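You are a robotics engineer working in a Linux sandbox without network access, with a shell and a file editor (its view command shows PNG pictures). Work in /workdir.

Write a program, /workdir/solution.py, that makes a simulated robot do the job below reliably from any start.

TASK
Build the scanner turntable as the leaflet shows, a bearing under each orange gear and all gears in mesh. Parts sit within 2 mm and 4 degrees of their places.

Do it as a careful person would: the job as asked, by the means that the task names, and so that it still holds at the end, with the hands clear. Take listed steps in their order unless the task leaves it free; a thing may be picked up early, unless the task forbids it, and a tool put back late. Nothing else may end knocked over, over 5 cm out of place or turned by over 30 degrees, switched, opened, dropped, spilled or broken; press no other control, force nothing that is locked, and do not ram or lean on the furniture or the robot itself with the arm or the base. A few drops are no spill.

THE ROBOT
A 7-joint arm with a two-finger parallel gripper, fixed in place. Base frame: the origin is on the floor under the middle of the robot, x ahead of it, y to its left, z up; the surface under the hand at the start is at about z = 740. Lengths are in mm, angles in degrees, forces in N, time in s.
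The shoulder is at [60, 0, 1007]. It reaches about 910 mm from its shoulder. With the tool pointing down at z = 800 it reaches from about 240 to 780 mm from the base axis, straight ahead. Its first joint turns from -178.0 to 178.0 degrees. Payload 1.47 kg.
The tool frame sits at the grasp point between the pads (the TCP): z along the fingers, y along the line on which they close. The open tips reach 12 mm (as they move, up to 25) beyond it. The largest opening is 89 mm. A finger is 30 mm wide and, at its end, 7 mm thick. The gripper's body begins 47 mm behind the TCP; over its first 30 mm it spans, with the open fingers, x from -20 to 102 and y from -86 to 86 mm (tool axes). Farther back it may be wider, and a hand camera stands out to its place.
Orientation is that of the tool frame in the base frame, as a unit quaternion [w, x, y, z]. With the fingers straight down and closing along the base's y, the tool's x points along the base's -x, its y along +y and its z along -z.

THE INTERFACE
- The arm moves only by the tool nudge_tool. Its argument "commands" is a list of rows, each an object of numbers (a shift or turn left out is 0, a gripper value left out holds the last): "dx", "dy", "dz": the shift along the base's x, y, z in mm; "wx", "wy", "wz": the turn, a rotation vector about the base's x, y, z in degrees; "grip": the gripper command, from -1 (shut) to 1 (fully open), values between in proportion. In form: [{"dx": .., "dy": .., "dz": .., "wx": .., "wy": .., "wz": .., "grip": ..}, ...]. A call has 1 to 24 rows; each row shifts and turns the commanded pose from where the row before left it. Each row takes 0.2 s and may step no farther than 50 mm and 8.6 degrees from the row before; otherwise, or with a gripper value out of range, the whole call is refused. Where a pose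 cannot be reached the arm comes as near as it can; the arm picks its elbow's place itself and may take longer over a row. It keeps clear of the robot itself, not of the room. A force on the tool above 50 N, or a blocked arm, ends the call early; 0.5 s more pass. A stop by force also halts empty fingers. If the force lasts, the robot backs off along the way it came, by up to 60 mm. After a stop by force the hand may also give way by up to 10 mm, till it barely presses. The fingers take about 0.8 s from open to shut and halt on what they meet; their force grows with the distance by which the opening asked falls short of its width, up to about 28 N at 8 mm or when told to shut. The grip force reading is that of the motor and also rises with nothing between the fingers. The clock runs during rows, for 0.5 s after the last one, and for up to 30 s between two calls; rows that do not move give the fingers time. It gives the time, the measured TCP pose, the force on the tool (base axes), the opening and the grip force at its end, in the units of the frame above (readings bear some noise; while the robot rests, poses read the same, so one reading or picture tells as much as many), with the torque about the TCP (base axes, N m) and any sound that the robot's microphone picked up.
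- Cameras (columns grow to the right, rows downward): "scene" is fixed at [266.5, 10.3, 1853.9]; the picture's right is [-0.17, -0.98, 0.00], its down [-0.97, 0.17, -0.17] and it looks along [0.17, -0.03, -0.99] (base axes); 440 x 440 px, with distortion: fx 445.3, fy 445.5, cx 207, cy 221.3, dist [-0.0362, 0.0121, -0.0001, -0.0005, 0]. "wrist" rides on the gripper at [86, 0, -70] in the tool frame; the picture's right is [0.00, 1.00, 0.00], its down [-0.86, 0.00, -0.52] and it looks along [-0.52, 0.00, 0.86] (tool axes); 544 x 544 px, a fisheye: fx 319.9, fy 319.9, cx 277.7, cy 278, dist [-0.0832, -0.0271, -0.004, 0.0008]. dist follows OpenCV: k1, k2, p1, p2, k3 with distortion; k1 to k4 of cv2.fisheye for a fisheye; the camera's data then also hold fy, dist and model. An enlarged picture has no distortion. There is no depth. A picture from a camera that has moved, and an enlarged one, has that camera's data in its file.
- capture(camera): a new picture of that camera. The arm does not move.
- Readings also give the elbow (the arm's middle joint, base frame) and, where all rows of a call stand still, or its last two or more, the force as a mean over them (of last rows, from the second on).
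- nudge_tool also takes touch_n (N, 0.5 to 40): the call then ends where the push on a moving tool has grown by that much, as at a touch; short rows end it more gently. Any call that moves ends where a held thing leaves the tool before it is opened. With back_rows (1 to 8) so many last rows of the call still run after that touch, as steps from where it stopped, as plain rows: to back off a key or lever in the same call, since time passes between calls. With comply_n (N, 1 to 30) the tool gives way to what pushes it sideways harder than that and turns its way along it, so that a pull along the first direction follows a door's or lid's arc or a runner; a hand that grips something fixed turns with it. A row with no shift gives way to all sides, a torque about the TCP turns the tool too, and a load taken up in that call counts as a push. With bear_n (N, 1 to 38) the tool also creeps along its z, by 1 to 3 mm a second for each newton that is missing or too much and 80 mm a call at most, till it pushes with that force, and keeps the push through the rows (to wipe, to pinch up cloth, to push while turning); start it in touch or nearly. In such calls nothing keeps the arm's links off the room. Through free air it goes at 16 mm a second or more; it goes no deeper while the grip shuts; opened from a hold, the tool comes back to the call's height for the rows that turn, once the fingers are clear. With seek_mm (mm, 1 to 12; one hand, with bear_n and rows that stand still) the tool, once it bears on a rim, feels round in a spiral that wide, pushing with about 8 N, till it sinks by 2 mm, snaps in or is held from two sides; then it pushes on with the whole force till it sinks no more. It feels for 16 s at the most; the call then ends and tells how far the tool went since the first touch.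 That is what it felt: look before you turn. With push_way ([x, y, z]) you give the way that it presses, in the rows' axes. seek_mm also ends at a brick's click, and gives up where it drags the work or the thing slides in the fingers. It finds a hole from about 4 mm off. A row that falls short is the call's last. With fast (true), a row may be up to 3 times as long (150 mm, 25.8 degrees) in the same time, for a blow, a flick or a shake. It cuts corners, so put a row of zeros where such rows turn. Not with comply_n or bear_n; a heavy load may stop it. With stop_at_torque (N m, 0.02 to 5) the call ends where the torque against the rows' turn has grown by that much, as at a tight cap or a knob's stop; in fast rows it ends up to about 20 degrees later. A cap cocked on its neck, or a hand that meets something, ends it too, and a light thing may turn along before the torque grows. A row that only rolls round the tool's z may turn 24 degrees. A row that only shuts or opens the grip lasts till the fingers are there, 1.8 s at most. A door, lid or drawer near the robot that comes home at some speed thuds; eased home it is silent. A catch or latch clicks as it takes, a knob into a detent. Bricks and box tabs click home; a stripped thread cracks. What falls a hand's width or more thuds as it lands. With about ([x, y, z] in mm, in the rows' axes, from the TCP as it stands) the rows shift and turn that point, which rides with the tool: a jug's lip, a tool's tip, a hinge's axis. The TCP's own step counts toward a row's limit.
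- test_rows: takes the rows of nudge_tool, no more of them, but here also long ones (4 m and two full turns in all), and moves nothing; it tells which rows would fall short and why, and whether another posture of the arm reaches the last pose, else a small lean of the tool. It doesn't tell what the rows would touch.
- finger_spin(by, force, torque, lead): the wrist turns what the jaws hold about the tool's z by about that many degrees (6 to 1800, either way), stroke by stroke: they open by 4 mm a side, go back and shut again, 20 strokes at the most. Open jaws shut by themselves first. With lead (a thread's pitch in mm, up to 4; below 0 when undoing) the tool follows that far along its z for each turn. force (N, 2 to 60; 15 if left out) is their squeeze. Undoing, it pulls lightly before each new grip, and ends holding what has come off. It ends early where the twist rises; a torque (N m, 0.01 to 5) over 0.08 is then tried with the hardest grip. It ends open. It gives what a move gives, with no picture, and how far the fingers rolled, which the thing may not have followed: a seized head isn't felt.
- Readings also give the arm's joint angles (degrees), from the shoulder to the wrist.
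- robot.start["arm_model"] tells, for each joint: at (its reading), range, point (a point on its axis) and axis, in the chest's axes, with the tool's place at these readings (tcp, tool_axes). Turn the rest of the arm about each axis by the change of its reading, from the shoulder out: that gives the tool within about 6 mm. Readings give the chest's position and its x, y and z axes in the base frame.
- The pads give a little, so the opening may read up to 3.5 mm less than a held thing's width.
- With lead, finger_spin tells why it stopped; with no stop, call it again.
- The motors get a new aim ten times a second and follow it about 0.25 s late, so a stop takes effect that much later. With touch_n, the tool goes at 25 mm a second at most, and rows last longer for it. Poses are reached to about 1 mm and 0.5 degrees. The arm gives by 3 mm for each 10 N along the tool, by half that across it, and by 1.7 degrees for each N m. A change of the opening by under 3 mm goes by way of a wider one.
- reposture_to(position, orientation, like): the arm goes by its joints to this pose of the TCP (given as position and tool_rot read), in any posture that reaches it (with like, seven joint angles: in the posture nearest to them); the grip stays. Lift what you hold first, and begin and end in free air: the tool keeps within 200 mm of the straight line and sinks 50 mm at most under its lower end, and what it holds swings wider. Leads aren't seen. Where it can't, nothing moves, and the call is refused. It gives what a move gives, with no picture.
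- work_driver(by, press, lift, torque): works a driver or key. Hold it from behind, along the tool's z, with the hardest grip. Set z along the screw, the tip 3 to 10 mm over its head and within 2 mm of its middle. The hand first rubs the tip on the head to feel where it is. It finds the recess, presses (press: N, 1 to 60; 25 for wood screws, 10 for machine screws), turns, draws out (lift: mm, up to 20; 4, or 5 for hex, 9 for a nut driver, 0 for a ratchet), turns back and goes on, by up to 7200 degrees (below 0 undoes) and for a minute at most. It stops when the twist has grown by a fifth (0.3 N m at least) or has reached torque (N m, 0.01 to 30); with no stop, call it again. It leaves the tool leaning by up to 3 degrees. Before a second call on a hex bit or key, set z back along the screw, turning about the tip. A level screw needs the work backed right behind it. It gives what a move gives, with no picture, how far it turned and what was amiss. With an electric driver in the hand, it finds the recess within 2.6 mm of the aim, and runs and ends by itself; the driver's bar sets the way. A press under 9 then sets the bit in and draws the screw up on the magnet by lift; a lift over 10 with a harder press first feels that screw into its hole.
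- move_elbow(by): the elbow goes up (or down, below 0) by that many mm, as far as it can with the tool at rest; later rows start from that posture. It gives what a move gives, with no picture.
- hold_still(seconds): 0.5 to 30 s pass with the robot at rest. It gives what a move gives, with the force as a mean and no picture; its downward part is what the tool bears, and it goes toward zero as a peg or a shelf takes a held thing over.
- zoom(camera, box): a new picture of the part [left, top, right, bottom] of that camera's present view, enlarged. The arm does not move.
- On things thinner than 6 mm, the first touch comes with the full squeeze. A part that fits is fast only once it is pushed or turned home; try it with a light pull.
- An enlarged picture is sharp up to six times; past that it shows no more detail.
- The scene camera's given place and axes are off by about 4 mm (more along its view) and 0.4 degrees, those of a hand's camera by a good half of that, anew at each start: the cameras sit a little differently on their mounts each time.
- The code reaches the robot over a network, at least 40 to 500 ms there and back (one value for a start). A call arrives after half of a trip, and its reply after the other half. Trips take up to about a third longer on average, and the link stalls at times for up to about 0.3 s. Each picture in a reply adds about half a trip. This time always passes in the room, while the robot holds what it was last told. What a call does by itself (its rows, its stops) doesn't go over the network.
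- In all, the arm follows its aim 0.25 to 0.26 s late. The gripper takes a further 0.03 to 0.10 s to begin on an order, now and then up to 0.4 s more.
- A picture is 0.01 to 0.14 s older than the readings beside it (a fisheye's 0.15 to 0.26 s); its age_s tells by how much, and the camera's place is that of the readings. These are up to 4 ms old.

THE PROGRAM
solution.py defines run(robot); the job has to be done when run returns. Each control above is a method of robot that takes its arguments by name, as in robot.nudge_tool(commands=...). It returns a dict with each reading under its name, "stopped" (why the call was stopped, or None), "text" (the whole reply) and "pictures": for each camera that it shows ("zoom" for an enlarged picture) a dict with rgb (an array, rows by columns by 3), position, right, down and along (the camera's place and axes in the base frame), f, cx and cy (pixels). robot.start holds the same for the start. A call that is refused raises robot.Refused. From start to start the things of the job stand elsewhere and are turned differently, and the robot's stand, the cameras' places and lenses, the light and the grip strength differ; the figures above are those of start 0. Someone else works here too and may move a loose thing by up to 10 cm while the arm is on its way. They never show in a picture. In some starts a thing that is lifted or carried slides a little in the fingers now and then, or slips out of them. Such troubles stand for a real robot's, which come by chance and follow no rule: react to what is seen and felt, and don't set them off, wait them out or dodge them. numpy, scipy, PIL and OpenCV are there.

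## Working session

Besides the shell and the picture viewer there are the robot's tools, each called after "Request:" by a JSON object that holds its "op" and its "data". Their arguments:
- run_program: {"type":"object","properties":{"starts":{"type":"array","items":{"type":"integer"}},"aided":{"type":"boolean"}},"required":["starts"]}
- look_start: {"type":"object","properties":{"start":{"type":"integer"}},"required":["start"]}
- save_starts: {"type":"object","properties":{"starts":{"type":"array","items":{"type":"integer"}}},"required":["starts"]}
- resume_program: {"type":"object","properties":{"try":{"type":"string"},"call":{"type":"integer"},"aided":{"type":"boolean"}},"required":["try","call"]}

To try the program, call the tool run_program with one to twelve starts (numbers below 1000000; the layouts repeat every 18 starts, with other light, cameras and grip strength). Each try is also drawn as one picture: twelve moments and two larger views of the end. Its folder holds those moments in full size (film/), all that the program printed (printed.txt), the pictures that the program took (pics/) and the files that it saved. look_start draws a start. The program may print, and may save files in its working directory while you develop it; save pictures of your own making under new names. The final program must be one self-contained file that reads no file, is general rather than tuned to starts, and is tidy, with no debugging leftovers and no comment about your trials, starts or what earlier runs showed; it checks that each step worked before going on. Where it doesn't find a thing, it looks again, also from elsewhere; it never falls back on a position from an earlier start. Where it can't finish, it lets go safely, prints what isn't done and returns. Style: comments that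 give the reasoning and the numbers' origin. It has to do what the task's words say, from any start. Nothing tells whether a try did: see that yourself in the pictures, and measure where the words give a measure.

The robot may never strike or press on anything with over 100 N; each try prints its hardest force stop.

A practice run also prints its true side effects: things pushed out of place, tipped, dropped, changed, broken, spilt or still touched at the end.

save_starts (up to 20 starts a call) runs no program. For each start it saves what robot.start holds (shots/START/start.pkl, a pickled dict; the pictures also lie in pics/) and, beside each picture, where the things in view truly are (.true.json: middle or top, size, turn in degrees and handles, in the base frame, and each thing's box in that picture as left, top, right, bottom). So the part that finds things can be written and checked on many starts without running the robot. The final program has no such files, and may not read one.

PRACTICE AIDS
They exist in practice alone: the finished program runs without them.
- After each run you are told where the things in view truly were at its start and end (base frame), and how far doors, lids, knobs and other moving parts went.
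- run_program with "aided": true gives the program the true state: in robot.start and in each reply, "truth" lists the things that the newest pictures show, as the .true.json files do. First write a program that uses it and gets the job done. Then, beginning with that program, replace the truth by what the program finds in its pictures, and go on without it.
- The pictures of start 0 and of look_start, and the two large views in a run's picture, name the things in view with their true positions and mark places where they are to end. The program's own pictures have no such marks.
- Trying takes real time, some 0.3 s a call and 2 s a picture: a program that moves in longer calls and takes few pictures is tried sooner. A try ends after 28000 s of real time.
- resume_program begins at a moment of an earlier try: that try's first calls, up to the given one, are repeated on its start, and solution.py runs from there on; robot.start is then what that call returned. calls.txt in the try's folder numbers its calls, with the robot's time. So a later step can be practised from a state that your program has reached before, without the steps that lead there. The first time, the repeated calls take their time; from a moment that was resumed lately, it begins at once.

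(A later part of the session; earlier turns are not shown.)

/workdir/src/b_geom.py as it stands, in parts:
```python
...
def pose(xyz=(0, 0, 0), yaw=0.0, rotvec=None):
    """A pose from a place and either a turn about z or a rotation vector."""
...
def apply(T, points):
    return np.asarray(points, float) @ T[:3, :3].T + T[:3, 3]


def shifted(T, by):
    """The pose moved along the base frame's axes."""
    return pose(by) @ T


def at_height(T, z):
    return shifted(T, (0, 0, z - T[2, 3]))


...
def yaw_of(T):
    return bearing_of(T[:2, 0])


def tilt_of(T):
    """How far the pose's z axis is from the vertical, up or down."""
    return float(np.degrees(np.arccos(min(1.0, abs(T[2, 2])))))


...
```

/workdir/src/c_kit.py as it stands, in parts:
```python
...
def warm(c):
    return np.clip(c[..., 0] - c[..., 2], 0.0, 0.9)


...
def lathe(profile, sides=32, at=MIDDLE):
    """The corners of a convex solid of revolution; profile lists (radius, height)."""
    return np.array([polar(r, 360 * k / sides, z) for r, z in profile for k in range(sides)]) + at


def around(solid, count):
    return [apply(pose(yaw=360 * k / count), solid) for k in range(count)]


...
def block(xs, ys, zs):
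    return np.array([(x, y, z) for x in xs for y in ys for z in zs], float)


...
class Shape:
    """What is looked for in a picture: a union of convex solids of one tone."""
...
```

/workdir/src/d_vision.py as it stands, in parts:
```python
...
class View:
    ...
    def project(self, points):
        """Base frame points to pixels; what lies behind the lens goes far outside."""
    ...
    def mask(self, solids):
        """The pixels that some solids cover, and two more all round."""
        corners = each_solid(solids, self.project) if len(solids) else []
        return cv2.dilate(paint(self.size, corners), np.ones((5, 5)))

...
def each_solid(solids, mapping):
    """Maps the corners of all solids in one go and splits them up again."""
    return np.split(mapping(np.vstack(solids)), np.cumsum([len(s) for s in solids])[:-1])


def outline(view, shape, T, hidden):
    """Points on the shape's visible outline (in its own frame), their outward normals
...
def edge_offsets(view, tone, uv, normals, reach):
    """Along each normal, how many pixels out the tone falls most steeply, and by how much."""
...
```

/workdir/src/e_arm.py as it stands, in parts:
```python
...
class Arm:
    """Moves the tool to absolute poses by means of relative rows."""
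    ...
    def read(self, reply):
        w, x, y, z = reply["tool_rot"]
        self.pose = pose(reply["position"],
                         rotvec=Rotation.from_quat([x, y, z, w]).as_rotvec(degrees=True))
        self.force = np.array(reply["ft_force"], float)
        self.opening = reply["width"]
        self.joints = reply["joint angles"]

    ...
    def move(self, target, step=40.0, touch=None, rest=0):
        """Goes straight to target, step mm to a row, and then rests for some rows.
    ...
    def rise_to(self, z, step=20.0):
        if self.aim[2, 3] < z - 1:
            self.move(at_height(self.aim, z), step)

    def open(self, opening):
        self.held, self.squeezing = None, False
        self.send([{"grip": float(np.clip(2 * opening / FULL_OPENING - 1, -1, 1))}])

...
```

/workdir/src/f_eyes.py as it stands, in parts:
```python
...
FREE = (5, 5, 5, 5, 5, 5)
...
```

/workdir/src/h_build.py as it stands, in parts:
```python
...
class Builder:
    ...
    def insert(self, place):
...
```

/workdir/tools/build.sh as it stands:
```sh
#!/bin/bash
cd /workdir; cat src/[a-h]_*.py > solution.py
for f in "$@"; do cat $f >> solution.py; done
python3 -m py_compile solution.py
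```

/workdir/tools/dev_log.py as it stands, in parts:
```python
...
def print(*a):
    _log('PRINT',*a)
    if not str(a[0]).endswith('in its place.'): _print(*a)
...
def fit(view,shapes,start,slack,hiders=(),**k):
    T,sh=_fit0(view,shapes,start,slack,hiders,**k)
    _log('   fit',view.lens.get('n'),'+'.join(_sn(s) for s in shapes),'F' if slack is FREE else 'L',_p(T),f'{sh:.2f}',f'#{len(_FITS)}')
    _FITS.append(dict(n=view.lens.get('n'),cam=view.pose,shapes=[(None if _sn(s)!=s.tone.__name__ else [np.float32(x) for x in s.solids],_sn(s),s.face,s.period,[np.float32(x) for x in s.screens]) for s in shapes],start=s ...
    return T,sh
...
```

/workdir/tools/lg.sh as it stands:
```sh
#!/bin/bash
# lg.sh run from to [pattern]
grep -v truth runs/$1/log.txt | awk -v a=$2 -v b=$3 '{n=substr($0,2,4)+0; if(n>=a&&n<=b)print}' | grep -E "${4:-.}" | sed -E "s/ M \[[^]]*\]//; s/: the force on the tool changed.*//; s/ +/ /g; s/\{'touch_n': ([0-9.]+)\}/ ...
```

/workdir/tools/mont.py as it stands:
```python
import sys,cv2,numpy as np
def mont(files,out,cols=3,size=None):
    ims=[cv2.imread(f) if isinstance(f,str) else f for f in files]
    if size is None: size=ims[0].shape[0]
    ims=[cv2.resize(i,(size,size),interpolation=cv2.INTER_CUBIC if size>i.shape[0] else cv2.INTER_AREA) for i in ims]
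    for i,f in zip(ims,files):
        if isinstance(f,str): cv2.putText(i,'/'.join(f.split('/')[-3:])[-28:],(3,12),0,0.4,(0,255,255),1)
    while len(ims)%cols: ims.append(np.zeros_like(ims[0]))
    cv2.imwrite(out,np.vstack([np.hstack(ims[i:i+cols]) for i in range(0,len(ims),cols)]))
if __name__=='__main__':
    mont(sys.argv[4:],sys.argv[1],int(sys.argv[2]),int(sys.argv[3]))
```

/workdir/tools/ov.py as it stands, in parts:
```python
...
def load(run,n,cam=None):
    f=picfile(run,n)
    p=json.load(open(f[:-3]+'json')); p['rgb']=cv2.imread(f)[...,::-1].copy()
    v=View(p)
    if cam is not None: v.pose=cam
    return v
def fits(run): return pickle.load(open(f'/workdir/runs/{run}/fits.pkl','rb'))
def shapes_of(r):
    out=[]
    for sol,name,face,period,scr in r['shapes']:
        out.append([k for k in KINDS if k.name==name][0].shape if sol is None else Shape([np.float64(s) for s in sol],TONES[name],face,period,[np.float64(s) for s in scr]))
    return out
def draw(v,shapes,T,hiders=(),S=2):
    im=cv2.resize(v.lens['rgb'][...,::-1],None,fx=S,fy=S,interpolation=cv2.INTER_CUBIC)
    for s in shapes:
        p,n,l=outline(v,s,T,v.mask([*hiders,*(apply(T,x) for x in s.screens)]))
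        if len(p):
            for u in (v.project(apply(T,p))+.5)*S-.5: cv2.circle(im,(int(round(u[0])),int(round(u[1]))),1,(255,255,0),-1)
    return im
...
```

View /workdir/view/m.png

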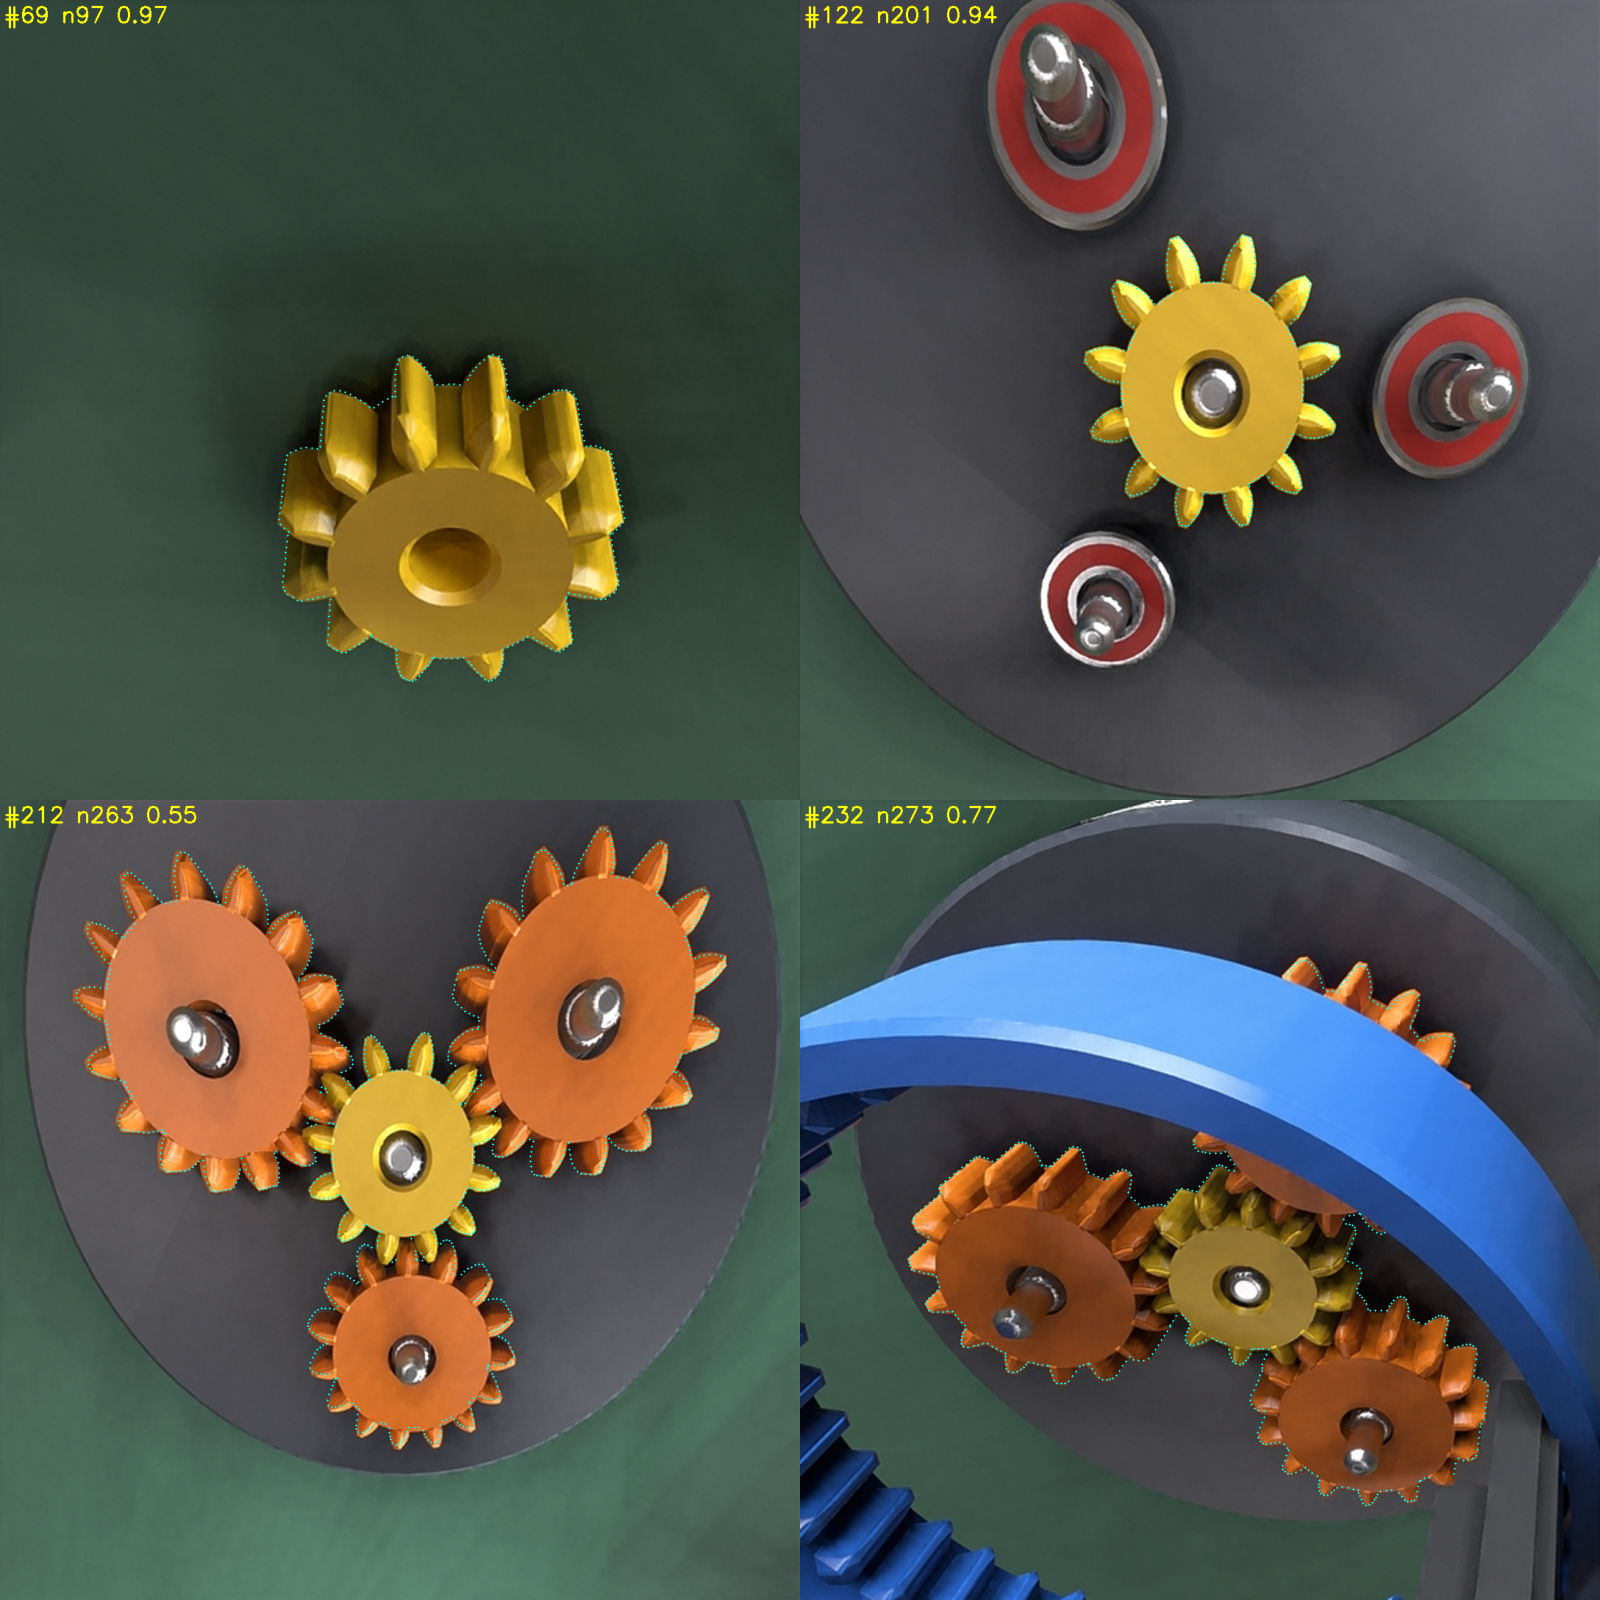

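```bash
cd /workdir && cat > tools/dev_ins.py <<'E'

def run(robot):
    arm=Arm(robot); T0=arm.pose.copy(); T0[:3,3]=(569.88,20.40,825)
    def show(tag): print(tag,arm.pose[:3,3].round(1),arm.force)
    arm.move(T0)
    for z in (821,820,819,818,817,816,815,814,813,812,810,808,807,806,805):
        arm.move(at_height(T0,z),1,rest=3); show(z)
        if np.linalg.norm(arm.force)>28: break
    arm.move(T0,3)
    for off in ((1.2,0),(0,1.5),(-1.5,0),(0,-2.5)):
        T=shifted(T0,(*off,0)); arm.aim=arm.pose; arm.move(shifted(T,(0,0,3))); arm.move(at_height(T,806),1.2,touch=5); show(off)
        if arm.pose[2,3]>810:
            r=robot.nudge_tool(commands=[{}]*6,bear_n=8,seek_mm=3); arm.read(r); show(r['t']); print(r['stopped'],'|',r['text'][:260].replace('\n',' '))
        arm.aim=arm.pose; arm.rise_to(825,3)
E
bash tools/build.sh tools/dev_ins.py
```

```text
(no output)
```

Request:
{"op": "resume_program", "data": {"try": "011_start0", "call": 109}}

```text
start 0: the program ran to its end; ended at 217 s after 31 calls; force stops 0; side effects: tt sun is still touched; picture: runs/012_start0/film.png
truly, at the start (base frame, mm): turntable base middle [569.0, 20.0, 770.0], turned 88.0 degrees; ball bearing middle [507.0, 290.0, 743.0], turned 14.0 degrees; planet gear middle [308.0, -276.0, 747.0], turned -132.0 degrees; ball bearing middle [511.0, -325.0, 743.0], turned 72.0 degrees; planet gear middle [524.0, -244.0, 747.0], turned 104.0 degrees; ball bearing middle [425.0, -25.0, 743.0], turned -30.0 degrees; planet gear middle [499.0, -124.0, 747.0], turned 174.0 degrees; sun gear middle [416.0, 179.0, 747.0], turned 13.0 degrees; ring gear middle [676.0, 279.0, 755.0], turned 176.0 degrees; gear keeper middle [362.0, 63.0, 744.0], turned -13.0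 degrees; turntable platter middle [658.0, -235.0, 758.0], turned 20.0 degrees
truly, at the end (base frame, mm): turntable base middle [569.0, 20.0, 770.0], turned 88.0 degrees; ball bearing middle [585.0, -10.0, 779.0], turned -18.0 degrees; ball bearing middle [587.0, 48.0, 779.0], turned 3.0 degrees; planet gear middle [524.0, -244.0, 747.0], turned 104.0 degrees; planet gear middle [499.0, -124.0, 747.0], turned 174.0 degrees; sun gear middle [569.0, 20.0, 800.0], turned 14.0 degrees; ring gear middle [676.0, 279.0, 755.0], turned 176.0 degrees; gear keeper middle [362.0, 63.0, 744.0], turned -13.0 degrees; turntable platter middle [658.0, -235.0, 758.0], turned 20.0 degrees; leaflet middle [859.0, -30.0, 873.0], turned -90.0 degrees
821 [569.8  19.7 821.1] [ 0.5 -0.4  0.3]
820 [569.9  20.2 819.9] [-1.  -0.3 -0.2]
819 [569.8  20.  818.8] [ 0.1 -0.2 -0.6]
818 [569.7  20.4 818.5] [-1.4 -1.4  2.1]
817 [569.5  20.4 816.4] [-0.8 -0.7 -0.1]
816 [569.6  20.5 815.6] [-0.4 -0.1 -0.1]
815 [569.8  20.4 815.3] [-2.5  0.4  0.1]
814 [569.8  20.2 814.1] [-2.8  0.8  0.3]
813 [569.5  20.1 812.9] [-4.8  0.   0.2]
812 [569.6  20.1 811.7] [-3.8 -0.6  0.5]
810 [569.6  20.3 810. ] [-3.3  0.5  0. ]
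808 [569.7  20.3 807.6] [-1.8 -2.2 -0.1]
807 [569.8  20.2 807.5] [-4.1 -0.9  2.1]
806 [569.8  20.2 807.5] [-5.2 -1.8  5.9]
805 [569.8  20.2 807.5] [-4.3 -1.5  5.4]
(1.2, 0) [570.4  20.4 819.1] [-2.1 -1.7  0.9]
190.3 [568.7  20.2 807.6] [-0.2  0.1  0.9]
stopped in row 6: it sank and bears again, or is held from two sides; the commanded pose is now the measured one | t: 190.3 position: [568.7, 20.2, 807.6] tool_rot: [0.002, 0.969, 0.247, 0.008] ft_force: [-0.2, 0.1, 0.9] mean force: [-2.27, -0.5, 5.13] moment: [0.03, 0.02, 0.01] width: 33.5 grasp_force: 27.3 joint angles: [-46.3, 31.1, 51.7, 118.1, -34.5, 45.9, -2.5] elbow
(0, 1.5) [569.8  20.5 807.6] [-0.2 -3.   1.1]
(-1.5, 0) [569.4  20.  807.5] [1.4 0.9 0.6]
(0, -2.5) [571.2  17.4 820.8] [-0.6  1.   0.2]
215.4 [569.4  19.8 807.4] [-0.3 -1.2 -0.5]
stopped in row 6: it sank and bears again, or is held from two sides; the commanded pose is now the measured one | t: 215.4 position: [569.4, 19.8, 807.4] tool_rot: [-0.003, 0.969, 0.247, 0.001] ft_force: [-0.3, -1.2, -0.5] mean force: [-1.31, 0.42, 5.49] moment: [0.0, -0.02, 0.04] width: 33.5 grasp_force: 27.4 joint angles: [-44.9, 30.8, 50.1, 117.3, -32.3, 46.5, -4.2] el
```

```bash
cd /workdir && cat > tools/dev_k.py <<'E'

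def run(robot):
    arm=Arm(robot)
    def show(tag):
        r=robot.capture(camera='wrist'); print(tag,arm.pose[:3,3].round(1),arm.force,arm.opening,[(t['name'][-6:],t['centre']) for t in r['truth'] if t['name'] in('turntable base','ring gear','gear keeper')])
    show('a'); arm.open(62.3); show('b'); arm.rise_to(820,10); show('c'); arm.rise_to(850,10); show('d'); arm.open(88.8); show('e')
E
bash tools/build.sh tools/dev_k.py; sed -n 295,305p runs/011_start0/calls.txt; grep -E '^\[(29[56]|304)' runs/011_start0/log.txt | grep -E 'truth (turntable base|ring|gear k)'
```

```text
295 436.5 s zoom
296 437.1 s zoom
297 439.0 s nudge_tool
298 440.1 s nudge_tool
299 443.2 s nudge_tool
300 444.4 s nudge_tool
301 446.1 s nudge_tool
302 447.4 s nudge_tool
303 449.1 s nudge_tool
304 449.4 s zoom
305 450.0 s capture
[295   436]       truth turntable base [569.0, 19.0, 770.0] 88.0 0
[295   436]       truth ring gear [569.0, 20.0, 789.0] 117.0 0
[295   436]       truth gear keeper [576.0, 28.0, 818.0] -32.0 0
[296   436]       truth turntable base [569.0, 19.0, 770.0] 88.0 0
[296   436]       truth ring gear [569.0, 20.0, 789.0] 117.0 0
[296   436]       truth gear keeper [576.0, 28.0, 818.0] -32.0 0
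[304   449]       truth turntable base [576.0, 33.0, 770.0] 87.0 0
[304   449]       truth ring gear [576.0, 33.0, 789.0] 117.0 0
[304   449]       truth gear keeper [581.0, 40.0, 794.0] -33.0 0
```

Request:
{"op": "resume_program", "data": {"try": "011_start0", "call": 299, "aided": true}}

```text
start 0: the program ran to its end; ended at 441 s after 7 calls; force stops 5, the hardest at 50 N; side effects: none; picture: runs/013_start0/film.png
truly, at the start (base frame, mm): turntable base middle [569.0, 20.0, 770.0], turned 88.0 degrees; ball bearing middle [507.0, 290.0, 743.0], turned 14.0 degrees; planet gear middle [308.0, -276.0, 747.0], turned -132.0 degrees; ball bearing middle [511.0, -325.0, 743.0], turned 72.0 degrees; planet gear middle [524.0, -244.0, 747.0], turned 104.0 degrees; ball bearing middle [425.0, -25.0, 743.0], turned -30.0 degrees; planet gear middle [499.0, -124.0, 747.0], turned 174.0 degrees; sun gear middle [416.0, 179.0, 747.0], turned 13.0 degrees; ring gear middle [676.0, 279.0, 755.0], turned 176.0 degrees; gear keeper middle [362.0, 63.0, 744.0], turned -13.0 degrees; turntable platter middle [658.0, -235.0, 758.0], turned 20.0 degrees
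truly, at the end (base frame, mm): turntable base middle [569.0, 20.0, 770.0], turned 88.0 degrees; ball bearing middle [585.0, -10.0, 779.0], turned -18.0 degrees; ball bearing middle [587.0, 48.0, 779.0], turned 3.0 degrees; planet gear middle [524.0, -244.0, 747.0], turned 104.0 degrees; ball bearing middle [535.0, 21.0, 779.0], turned -26.0 degrees; planet gear middle [499.0, -124.0, 747.0], turned 174.0 degrees; sun gear middle [391.0, 229.0, 747.0], turned 31.0 degrees; ring gear middle [676.0, 279.0, 755.0], turned 176.0 degrees; gear keeper middle [364.0, 47.0, 744.0], turned -14.0 degrees; turntable platter middle [658.0, -235.0, 758.0], turned 20.0 degrees
a [444.9 175.5 878.3] [-0.1  0.3 -0.2] 0.0 [('e base', [569.0, 20.0, 770.0]), ('g gear', [676.0, 279.0, 755.0]), ('keeper', [364.0, 47.0, 744.0])]
b [444.6 175.7 878.6] [ 0.1 -0.2 -0.4] 62.9 [('e base', [569.0, 20.0, 770.0]), ('g gear', [676.0, 279.0, 755.0]), ('keeper', [364.0, 47.0, 744.0])]
c [444.6 175.7 878.6] [ 0.1 -0.2 -0.4] 62.9 [('e base', [569.0, 20.0, 770.0]), ('g gear', [676.0, 279.0, 755.0]), ('keeper', [364.0, 47.0, 744.0])]
d [444.6 175.7 878.6] [ 0.1 -0.2 -0.4] 62.9 [('e base', [569.0, 20.0, 770.0]), ('g gear', [676.0, 279.0, 755.0]), ('keeper', [364.0, 47.0, 744.0])]
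e [444.6 175.7 878.6] [ 0.1  1.  -0.2] 88.8 [('e base', [569.0, 20.0, 770.0]), ('g gear', [676.0, 279.0, 755.0]), ('keeper', [364.0, 47.0, 744.0])]
```

```bash
cd /workdir && cat > /tmp/a.py <<'E'
import sys; sys.path.insert(0,'tools')
from ov import *
F=fits('011_start0'); ims=[]
for i,box in ((212,(180,260,380,460)),(212,(30,20,270,260)),(136,(120,120,440,440)),(75,(120,120,440,440))):
    r=F[i]; v=load('011_start0',r['n'],r['cam'])
    t=warm(v.logs)/0.9*255; v.lens['rgb']=np.uint8(np.dstack([t,t,t])*0.7+v.lens['rgb']*0.3)
    im=draw(v,shapes_of(r),r['T'],r['hiders'],4); l,t,rr,b=[4*x for x in box]; ims.append(im[t:b,l:rr])
mont(ims,'view/m.png',2,700)
E
python3 /tmp/a.py
```

```text
(no output)
```

View /workdir/view/m.png

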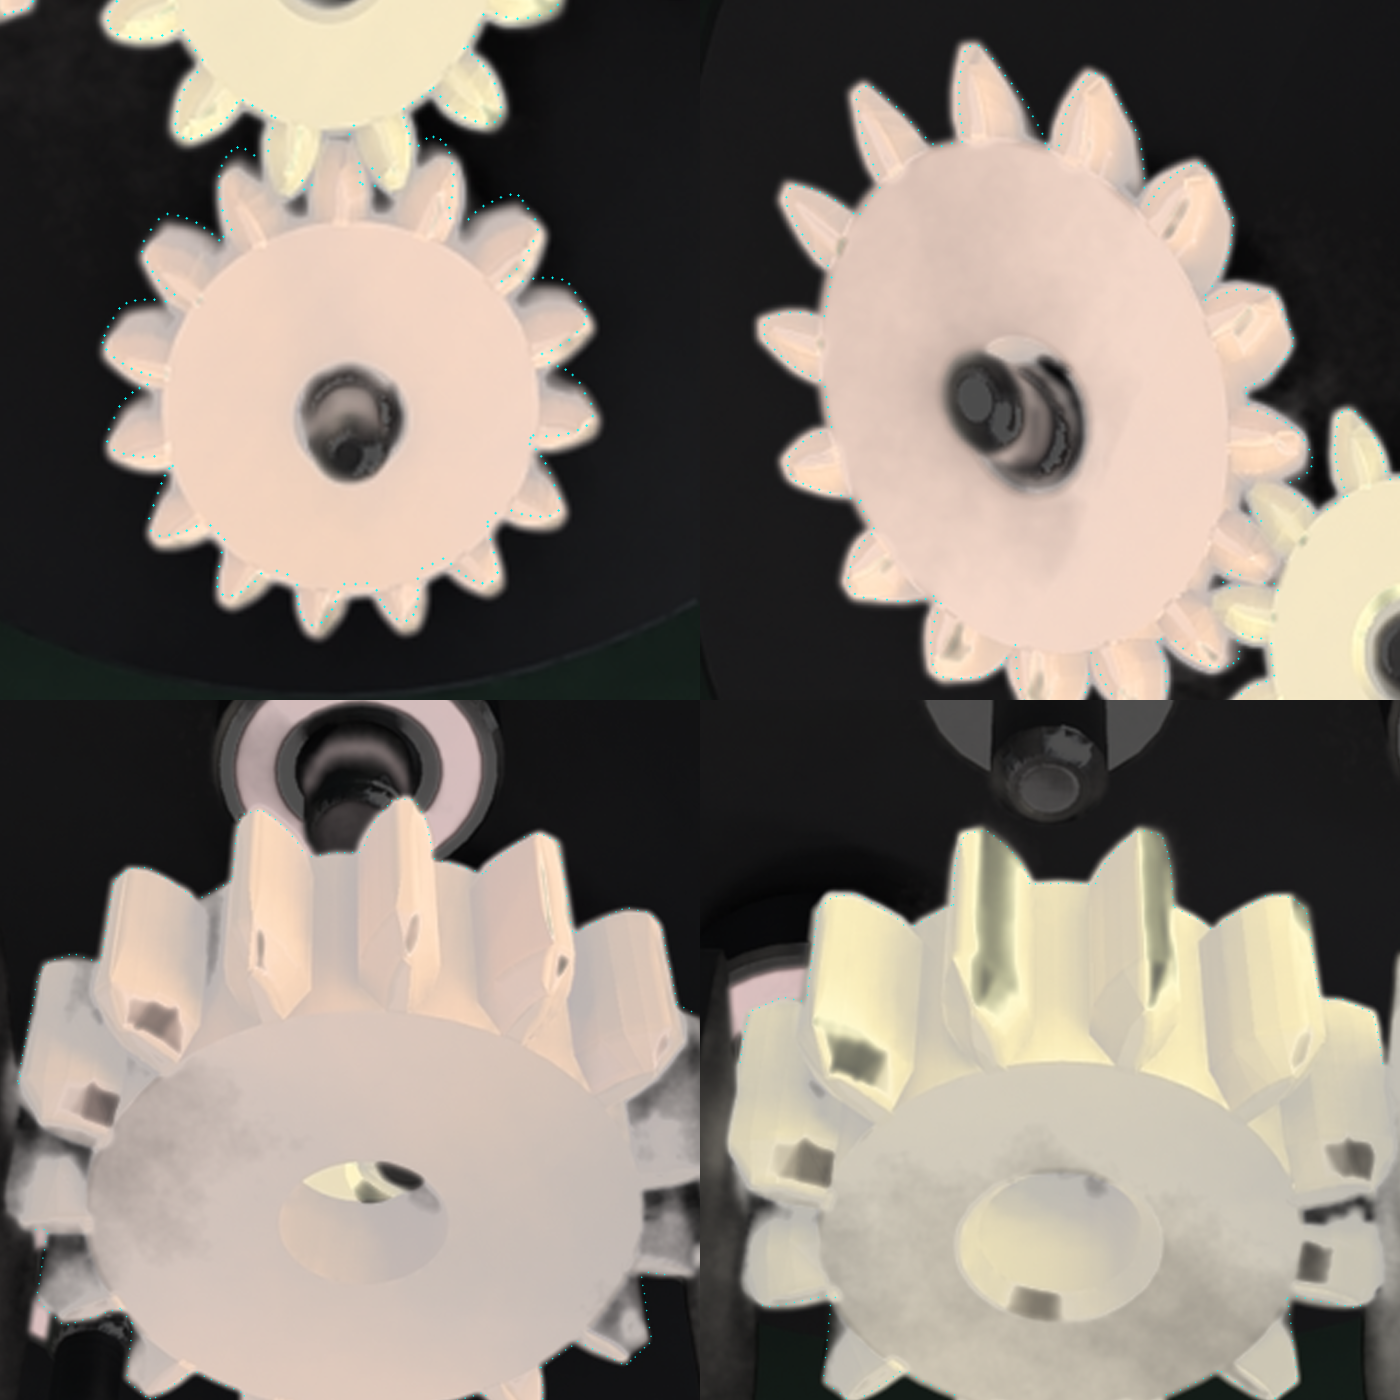

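```bash
cd /workdir && grep -E '^\[(201|263|282|310|329)' runs/011_start0/log.txt | grep truth | cut -c1-90; cat > /tmp/a.py <<'E'
import sys; sys.path.insert(0,'tools')
from ov import *
run='011_start0'; F=fits(run)
def P(T): return f'({T[0,3]:.2f},{T[1,3]:.2f},{T[2,3]:.2f}) y{yaw_of(T):.1f} t{tilt_of(T):.1f}'
last={}
for i,r in enumerate(F):
    if r['shapes'][0][0] is not None and r['share']>.5: last[r['n']]=r
for n,r in last.items():
    if 110<n<195: continue
    v=load(run,n,r['cam']); out=f'{n} L {P(r["T"])}'
    for s in shapes_of(r):
        T,sh=fit(v,[s],r['T'],(5,5,5,.01,.01,5),r['hiders']); out+=f' | {s.tone.__name__} {P(T)} {sh:.2f}'
    print(out)
E
python3 /tmp/a.py; tools/lg.sh 011_start0 263 263 gear | awk '$10>0.7'
```

```text
[201   289]       truth turntable base [569.0, 19.0, 770.0] 88.0 0
[201   289]       truth ball bearing [585.0, -10.0, 779.0] -18.0 0
[201   289]       truth planet gear [308.0, -276.0, 747.0] -132.0 0
[201   289]       truth ball bearing [587.0, 48.0, 779.0] 3.0 0
[201   289]       truth planet gear [524.0, -244.0, 747.0] 104.0 0
[201   289]       truth ball bearing [535.0, 20.0, 779.0] -26.0 0
[201   289]       truth planet gear [499.0, -124.0, 747.0] 174.0 0
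[201   289]       truth sun gear [569.0, 19.0, 783.0] 14.0 0
[201   289]       truth ring gear [676.0, 279.0, 755.0] 176.0 0
[201   289]       truth gear keeper [362.0, 63.0, 744.0] -13.0 0
[201   289]       truth turntable platter [658.0, -235.0, 758.0] 20.0 0
[201   289]       truth leaflet [859.0, -30.0, 873.0] -90.0 0
[263   385]       truth turntable base [569.0, 19.0, 770.0] 88.0 0
[263   385]       truth ball bearing [585.0, -11.0, 779.0] -18.0 0
[263   385]       truth planet gear [585.0, -11.0, 783.0] -98.0 0
[263   385]       truth ball bearing [587.0, 48.0, 779.0] 3.0 0
[263   385]       truth planet gear [536.0, 21.0, 783.0] 70.0 0
[263   385]       truth ball bearing [535.0, 21.0, 779.0] -27.0 0
[263   385]       truth planet gear [587.0, 48.0, 783.0] -122.0 0
[263   385]       truth sun gear [569.0, 19.0, 783.0] 13.0 0
[263   385]       truth ring gear [676.0, 279.0, 755.0] 176.0 0
[263   385]       truth gear keeper [362.0, 63.0, 744.0] -13.0 0
[263   385]       truth turntable platter [658.0, -235.0, 758.0] 20.0 0
[263   385]       truth leaflet [859.0, -30.0, 873.0] -90.0 0
[263   385]       truth magnifying glass [820.0, -370.0, 749.0] 176.0 0
[263   385]       truth stepper driver [564.0, -470.0, 756.0] -86.0 0
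[263   385]       truth stepper driver [516.0, -469.0, 756.0] -93.0 0
[263   385]       truth fan bridge [665.0, -480.0, 747.0] -87.0 0
[282   418]       truth turntable base [569.0, 19.0, 770.0] 88.0 0
[282   418]       truth ball bearing [585.0, -10.0, 779.0] -19.0 0
[282   418]       truth planet gear [585.0, -10.0, 783.0] -100.0 0
[282   418]       truth ball bearing [587.0, 48.0, 779.0] 3.0 0
[282   418]       truth planet gear [536.0, 21.0, 783.0] 69.0 0
[282   418]       truth ball bearing [535.0, 21.0, 779.0] -27.0 0
[282   418]       truth planet gear [587.0, 48.0, 783.0] -123.0 0
[282   418]       truth sun gear [569.0, 19.0, 783.0] 14.0 0
[282   418]       truth ring gear [569.0, 20.0, 789.0] 117.0 0
[282   418]       truth gear keeper [362.0, 63.0, 744.0] -13.0 0
[282   418]       truth turntable platter [658.0, -235.0, 758.0] 20.0 0
[282   418]       truth leaflet [859.0, -30.0, 873.0] -90.0 0
[310   462]       truth turntable base [576.0, 33.0, 770.0] 87.0 0
[310   462]       truth planet gear [591.0, 3.0, 783.0] -98.0 0
[310   462]       truth planet gear [543.0, 35.0, 783.0] 68.0 0
[310   462]       truth planet gear [594.0, 61.0, 783.0] -124.0 0
[310   462]       truth sun gear [576.0, 32.0, 783.0] 13.0 0
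[310   462]       truth ring gear [576.0, 33.0, 789.0] 117.0 0
[310   462]       truth gear keeper [581.0, 40.0, 794.0] -33.0 0
[310   462]       truth turntable platter [658.0, -235.0, 758.0] 20.0 0
[310   462]       truth leaflet [859.0, -30.0, 873.0] -90.0 0
[329   491]       truth turntable base [576.0, 33.0, 770.0] 87.0 0
[329   491]       truth planet gear [591.0, 3.0, 783.0] -99.0 0
[329   491]       truth planet gear [543.0, 34.0, 783.0] 69.0 0
[329   491]       truth planet gear [594.0, 61.0, 783.0] -124.0 0
[329   491]       truth sun gear [576.0, 32.0, 783.0] 12.0 0
[329   491]       truth ring gear [577.0, 32.0, 789.0] 117.0 0
[329   491]       truth gear keeper [581.0, 40.0, 794.0] -33.0 0
[329   491]       truth turntable platter [577.0, 32.0, 814.0] 47.0 0
[329   491]       truth leaflet [859.0, -30.0, 873.0] -90.0 0
5 L (573.11,25.26,740.00) y57.8 t0.0 | white (572.86,25.24,740.92) y57.8 t0.0 1.00
32 L (569.73,20.17,740.00) y58.0 t0.0 | white (569.74,20.18,740.02) y58.0 t0.0 0.95
40 L (569.57,19.91,740.00) y58.1 t0.0 | white (569.70,20.01,740.22) y58.1 t0.0 0.97
50 L (570.01,20.17,740.00) y58.0 t0.0 | white (569.97,20.29,740.38) y58.1 t0.0 0.99 | red (570.02,20.04,740.34) y58.1 t0.0 1.00
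62 L (569.46,20.34,740.00) y58.0 t0.0 | white (569.61,20.45,740.44) y58.1 t0.0 1.00 | red (569.26,20.45,740.21) y57.5 t0.0 1.00
72 L (569.85,20.09,740.00) y57.8 t0.0 | red (569.63,20.04,740.63) y57.6 t0.0 1.00 | white (569.83,20.12,740.88) y58.0 t0.0 0.99
84 L (569.24,20.82,740.00) y57.6 t0.0 | red (569.26,20.80,740.08) y57.6 t0.0 1.00 | white (570.21,20.65,741.25) y58.5 t0.0 1.00
94 L (569.52,20.04,740.00) y57.9 t0.0 | red (569.55,20.04,739.79) y57.9 t0.0 0.92 | white (569.51,20.08,741.77) y58.1 t0.0 1.00
106 L (569.28,20.00,740.00) y57.8 t0.0 | red (569.16,19.95,739.66) y57.8 t0.0 1.00 | white (568.85,19.74,739.25) y58.0 t0.0 1.00
201 L (570.22,19.67,739.97) y57.9 t0.0 | red (570.24,19.60,739.86) y57.9 t0.0 0.93 | warm (570.19,19.72,739.47) y57.9 t0.0 0.94
213 L (569.72,19.30,739.97) y57.6 t0.0 | red (569.63,19.32,739.92) y57.5 t0.0 1.00 | warm (569.72,19.30,739.97) y57.6 t0.0 0.00
222 L (570.77,19.78,739.98) y57.9 t0.0 | warm (570.86,19.74,741.70) y57.7 t0.0 0.77 | red (570.43,19.93,740.74) y58.3 t0.0 0.95
232 L (569.82,19.71,739.97) y57.6 t0.0 | warm (570.05,19.58,740.91) y57.5 t0.0 0.86 | red (569.66,19.73,740.10) y58.1 t0.0 1.00
242 L (570.59,19.83,739.98) y57.5 t0.0 | warm (570.58,19.68,741.02) y57.5 t0.0 0.79 | red (570.48,19.91,740.48) y57.6 t0.0 1.00
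254 L (570.64,19.44,739.98) y57.5 t0.0 | warm (570.62,19.71,741.10) y57.4 t0.0 0.84 | red (570.56,19.86,740.25) y57.6 t0.0 1.00
263 L (570.51,20.32,739.99) y57.4 t0.0 | warm (570.60,20.22,740.95) y57.5 t0.0 0.68
273 L (570.43,20.47,739.99) y57.5 t0.0 | warm (570.61,19.96,740.70) y57.5 t0.0 0.81
282 L (570.59,19.52,739.99) y57.7 t0.0 | warm (570.58,19.54,740.70) y57.6 t0.0 0.69
295 L (569.37,20.31,739.99) y57.5 t0.0 | warm (568.61,20.42,738.58) y57.6 t0.0 0.62
308 L (580.90,38.36,740.00) y-63.3 t0.0 | warm (581.86,38.45,736.60) y-63.3 t0.0 0.78
310 L (577.08,33.05,740.00) y-62.8 t0.0 | warm (577.00,33.09,740.66) y-62.8 t0.0 0.65
320 L (577.56,33.03,740.00) y-62.8 t0.0 | warm (577.50,33.10,740.94) y-62.9 t0.0 0.64
[263 385] fit 263 sun gear L (570.50,20.16,774.99) y72.9 t0.0 0.89 #199
[263 385] fit 263 sun gear L (570.50,20.16,774.99) y72.9 t0.0 0.89 #200
[263 385] fit 263 sun gear L (570.37,19.69,774.99) y46.7 t0.0 0.21 #201
[263 385] fit 263 sun gear L (570.50,20.16,774.99) y72.9 t0.0 0.90 #202
[263 385] fit 263 planet gear L (588.89,48.93,774.99) y-122.5 t0.0 0.92 #203
[263 385] fit 263 planet gear L (588.89,48.93,774.99) y-122.5 t0.0 0.92 #204
[263 385] fit 263 planet gear L (588.89,48.93,774.99) y-122.5 t0.0 0.92 #205
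[263 385] fit 263 planet gear L (536.53,21.69,775.00) y93.4 t0.0 0.82 #206
[263 385] fit 263 planet gear L (536.53,21.69,775.00) y93.5 t0.0 0.83 #207
[263 385] fit 263 planet gear L (536.53,21.69,775.00) y93.4 t0.0 0.82 #208
[263 385] fit 263 planet gear L (586.81,-10.48,774.97) y22.3 t0.0 0.85 #209
[263 385] fit 263 planet gear L (586.81,-10.48,774.97) y22.3 t0.0 0.85 #210
[263 385] fit 263 planet gear L (586.81,-10.48,774.97) y22.3 t0.0 0.84 #211
[263 385] fit 263 planet gear F (586.73,-10.61,774.97) y22.0 t1.3 0.87 #213
[263 385] fit 263 planet gear L (586.81,-10.48,774.98) y22.3 t0.0 0.85 #214
[263 385] PRINT The planet gear is in its place.
```

```bash
cd /workdir && cat > tools/cal_gear.py <<'E'
import sys; sys.path.insert(0,'tools')
from ov import *
def gear(n,p):
    R=1.25*n; root,w0,w1,w2,tip,w3,re,tp,rw=p
    flank=[(R+root-.3,w0),(R-.85,w1),(R+.7,w2),(R+tip,w3)]
    ridge=[block([r],(-rw,rw),(0,14)) for r in (flank[0][0],R+re)]
    t=around(np.vstack([block([r],(-w,w),(tp,14-tp)) for r,w in flank]+ridge),n)
    return Shape([lathe([(R+root,0),(R+root,14)],48)]+t,warm,10,360/n)
for name,n in (('sun gear',12),('planet gear',15)):
    D=[]
    for run in sys.argv[1:]:
        for r in fits(run):
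            if r['shapes'][0][1]==name and r['slack']==FREE and r['share']>.8 and r['cam'][2,3]<1000:
                z=r['T'][2,3]; z0=740 if abs(z-740)<3 else 776.3 if abs(z-776)<3 else None
                if z0: D.append([load(run,r['n'],r['cam']),pose((*r['T'][:2,3],z0),yaw_of(r['T'])),r['hiders']])
    p=np.array([-3,1.8,1.9,1.45,2.15,.55,.6,2,.35])
    for it in range(4):
        s=gear(n,p); E=[]
        for d in D:
            v=d[0]; d[1]=fit(v,[s],d[1],(3,3,1e-4,1e-4,1e-4,5),d[2])[0]
            pts,nr,l=outline(v,s,d[1],v.mask(d[2])); uv=v.project(apply(d[1],pts)); m,f=edge_offsets(v,warm,uv,nr,4); k=f>.15
            E.append((uv+m[:,None]*nr)[k])
        def res(x):
            s=gear(n,x[:9]); out=[]
            for i,(d,e) in enumerate(zip(D,E)):
                T=d[1]@pose((*x[9+3*i:11+3*i],0),x[11+3*i]); dist=[]
                for uv in each_solid(s.solids,lambda q:d[0].project(apply(T,q))):
                    h=uv[cv2.convexHull(np.float32(uv),returnPoints=False).ravel()]; t=np.roll(h,-1,0)-h; nn=np.c_[t[:,1],-t[:,0]]/np.linalg.norm(t,axis=1)[:,None]
                    dist.append((e@nn.T-(h*nn).sum(1)).max(1))
                out.append(np.min(dist,0)-x[-1])
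            return np.concatenate(out)
        R=least_squares(res,np.r_[p,np.zeros(3*len(D)),.7],loss='soft_l1',f_scale=.5,max_nfev=5); p=R.x[:9]
    print(name,len(D),p.round(2),'bias',R.x[-1].round(2),'mad',np.median(abs(R.fun)).round(2))
    s=gear(n,p); print([(round((fit(d[0],[s],d[1],FREE,d[2])[0]-d[1])[2,3],2)) for d in D])
E
time python3 tools/cal_gear.py 011_start0 | sed 's/np.float64//g'
```

```text
sun gear 5 [-3.28  2.02  1.76  1.31  1.99  0.43  0.19  2.02 -0.11] bias 2.55 mad 0.28
[(0.84), (0.5), (0.4), (0.36), (1.07)]
planet gear 8 [-2.93  2.37  2.18  1.61  2.29  0.66  0.59  2.    0.37] bias 0.5 mad 0.28
[(0.03), (0.1), (0.01), (-0.08), (0.31), (-0.18), (0.19), (-0.39)]
real	0m7.482s
user	0m10.398s
sys	0m0.077s
```

```bash
cd /workdir && sed -i 's/np.min(dist,0)-x\[-1\]/np.min(dist,0)-0.7/' tools/cal_gear.py && python3 tools/cal_gear.py 011_start0 | sed 's/np.float64//g'; python3 tools/ov.py 011_start0 3 540 233 251 273 309 329 215
```

```text
sun gear 5 [-2.95  2.26  2.07  1.63  2.25  0.57  0.51  1.97  0.33] bias 0.7 mad 0.33
[(0.52), (0.17), (0.23), (0.13), (0.67)]
planet gear 8 [-2.96  2.22  2.16  1.55  2.26  0.66  0.57  2.01  0.33] bias 1.42 mad 0.27
[(0.05), (0.11), (0.26), (-0.07), (0.34), (-0.15), (0.21), (-0.33)]
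```

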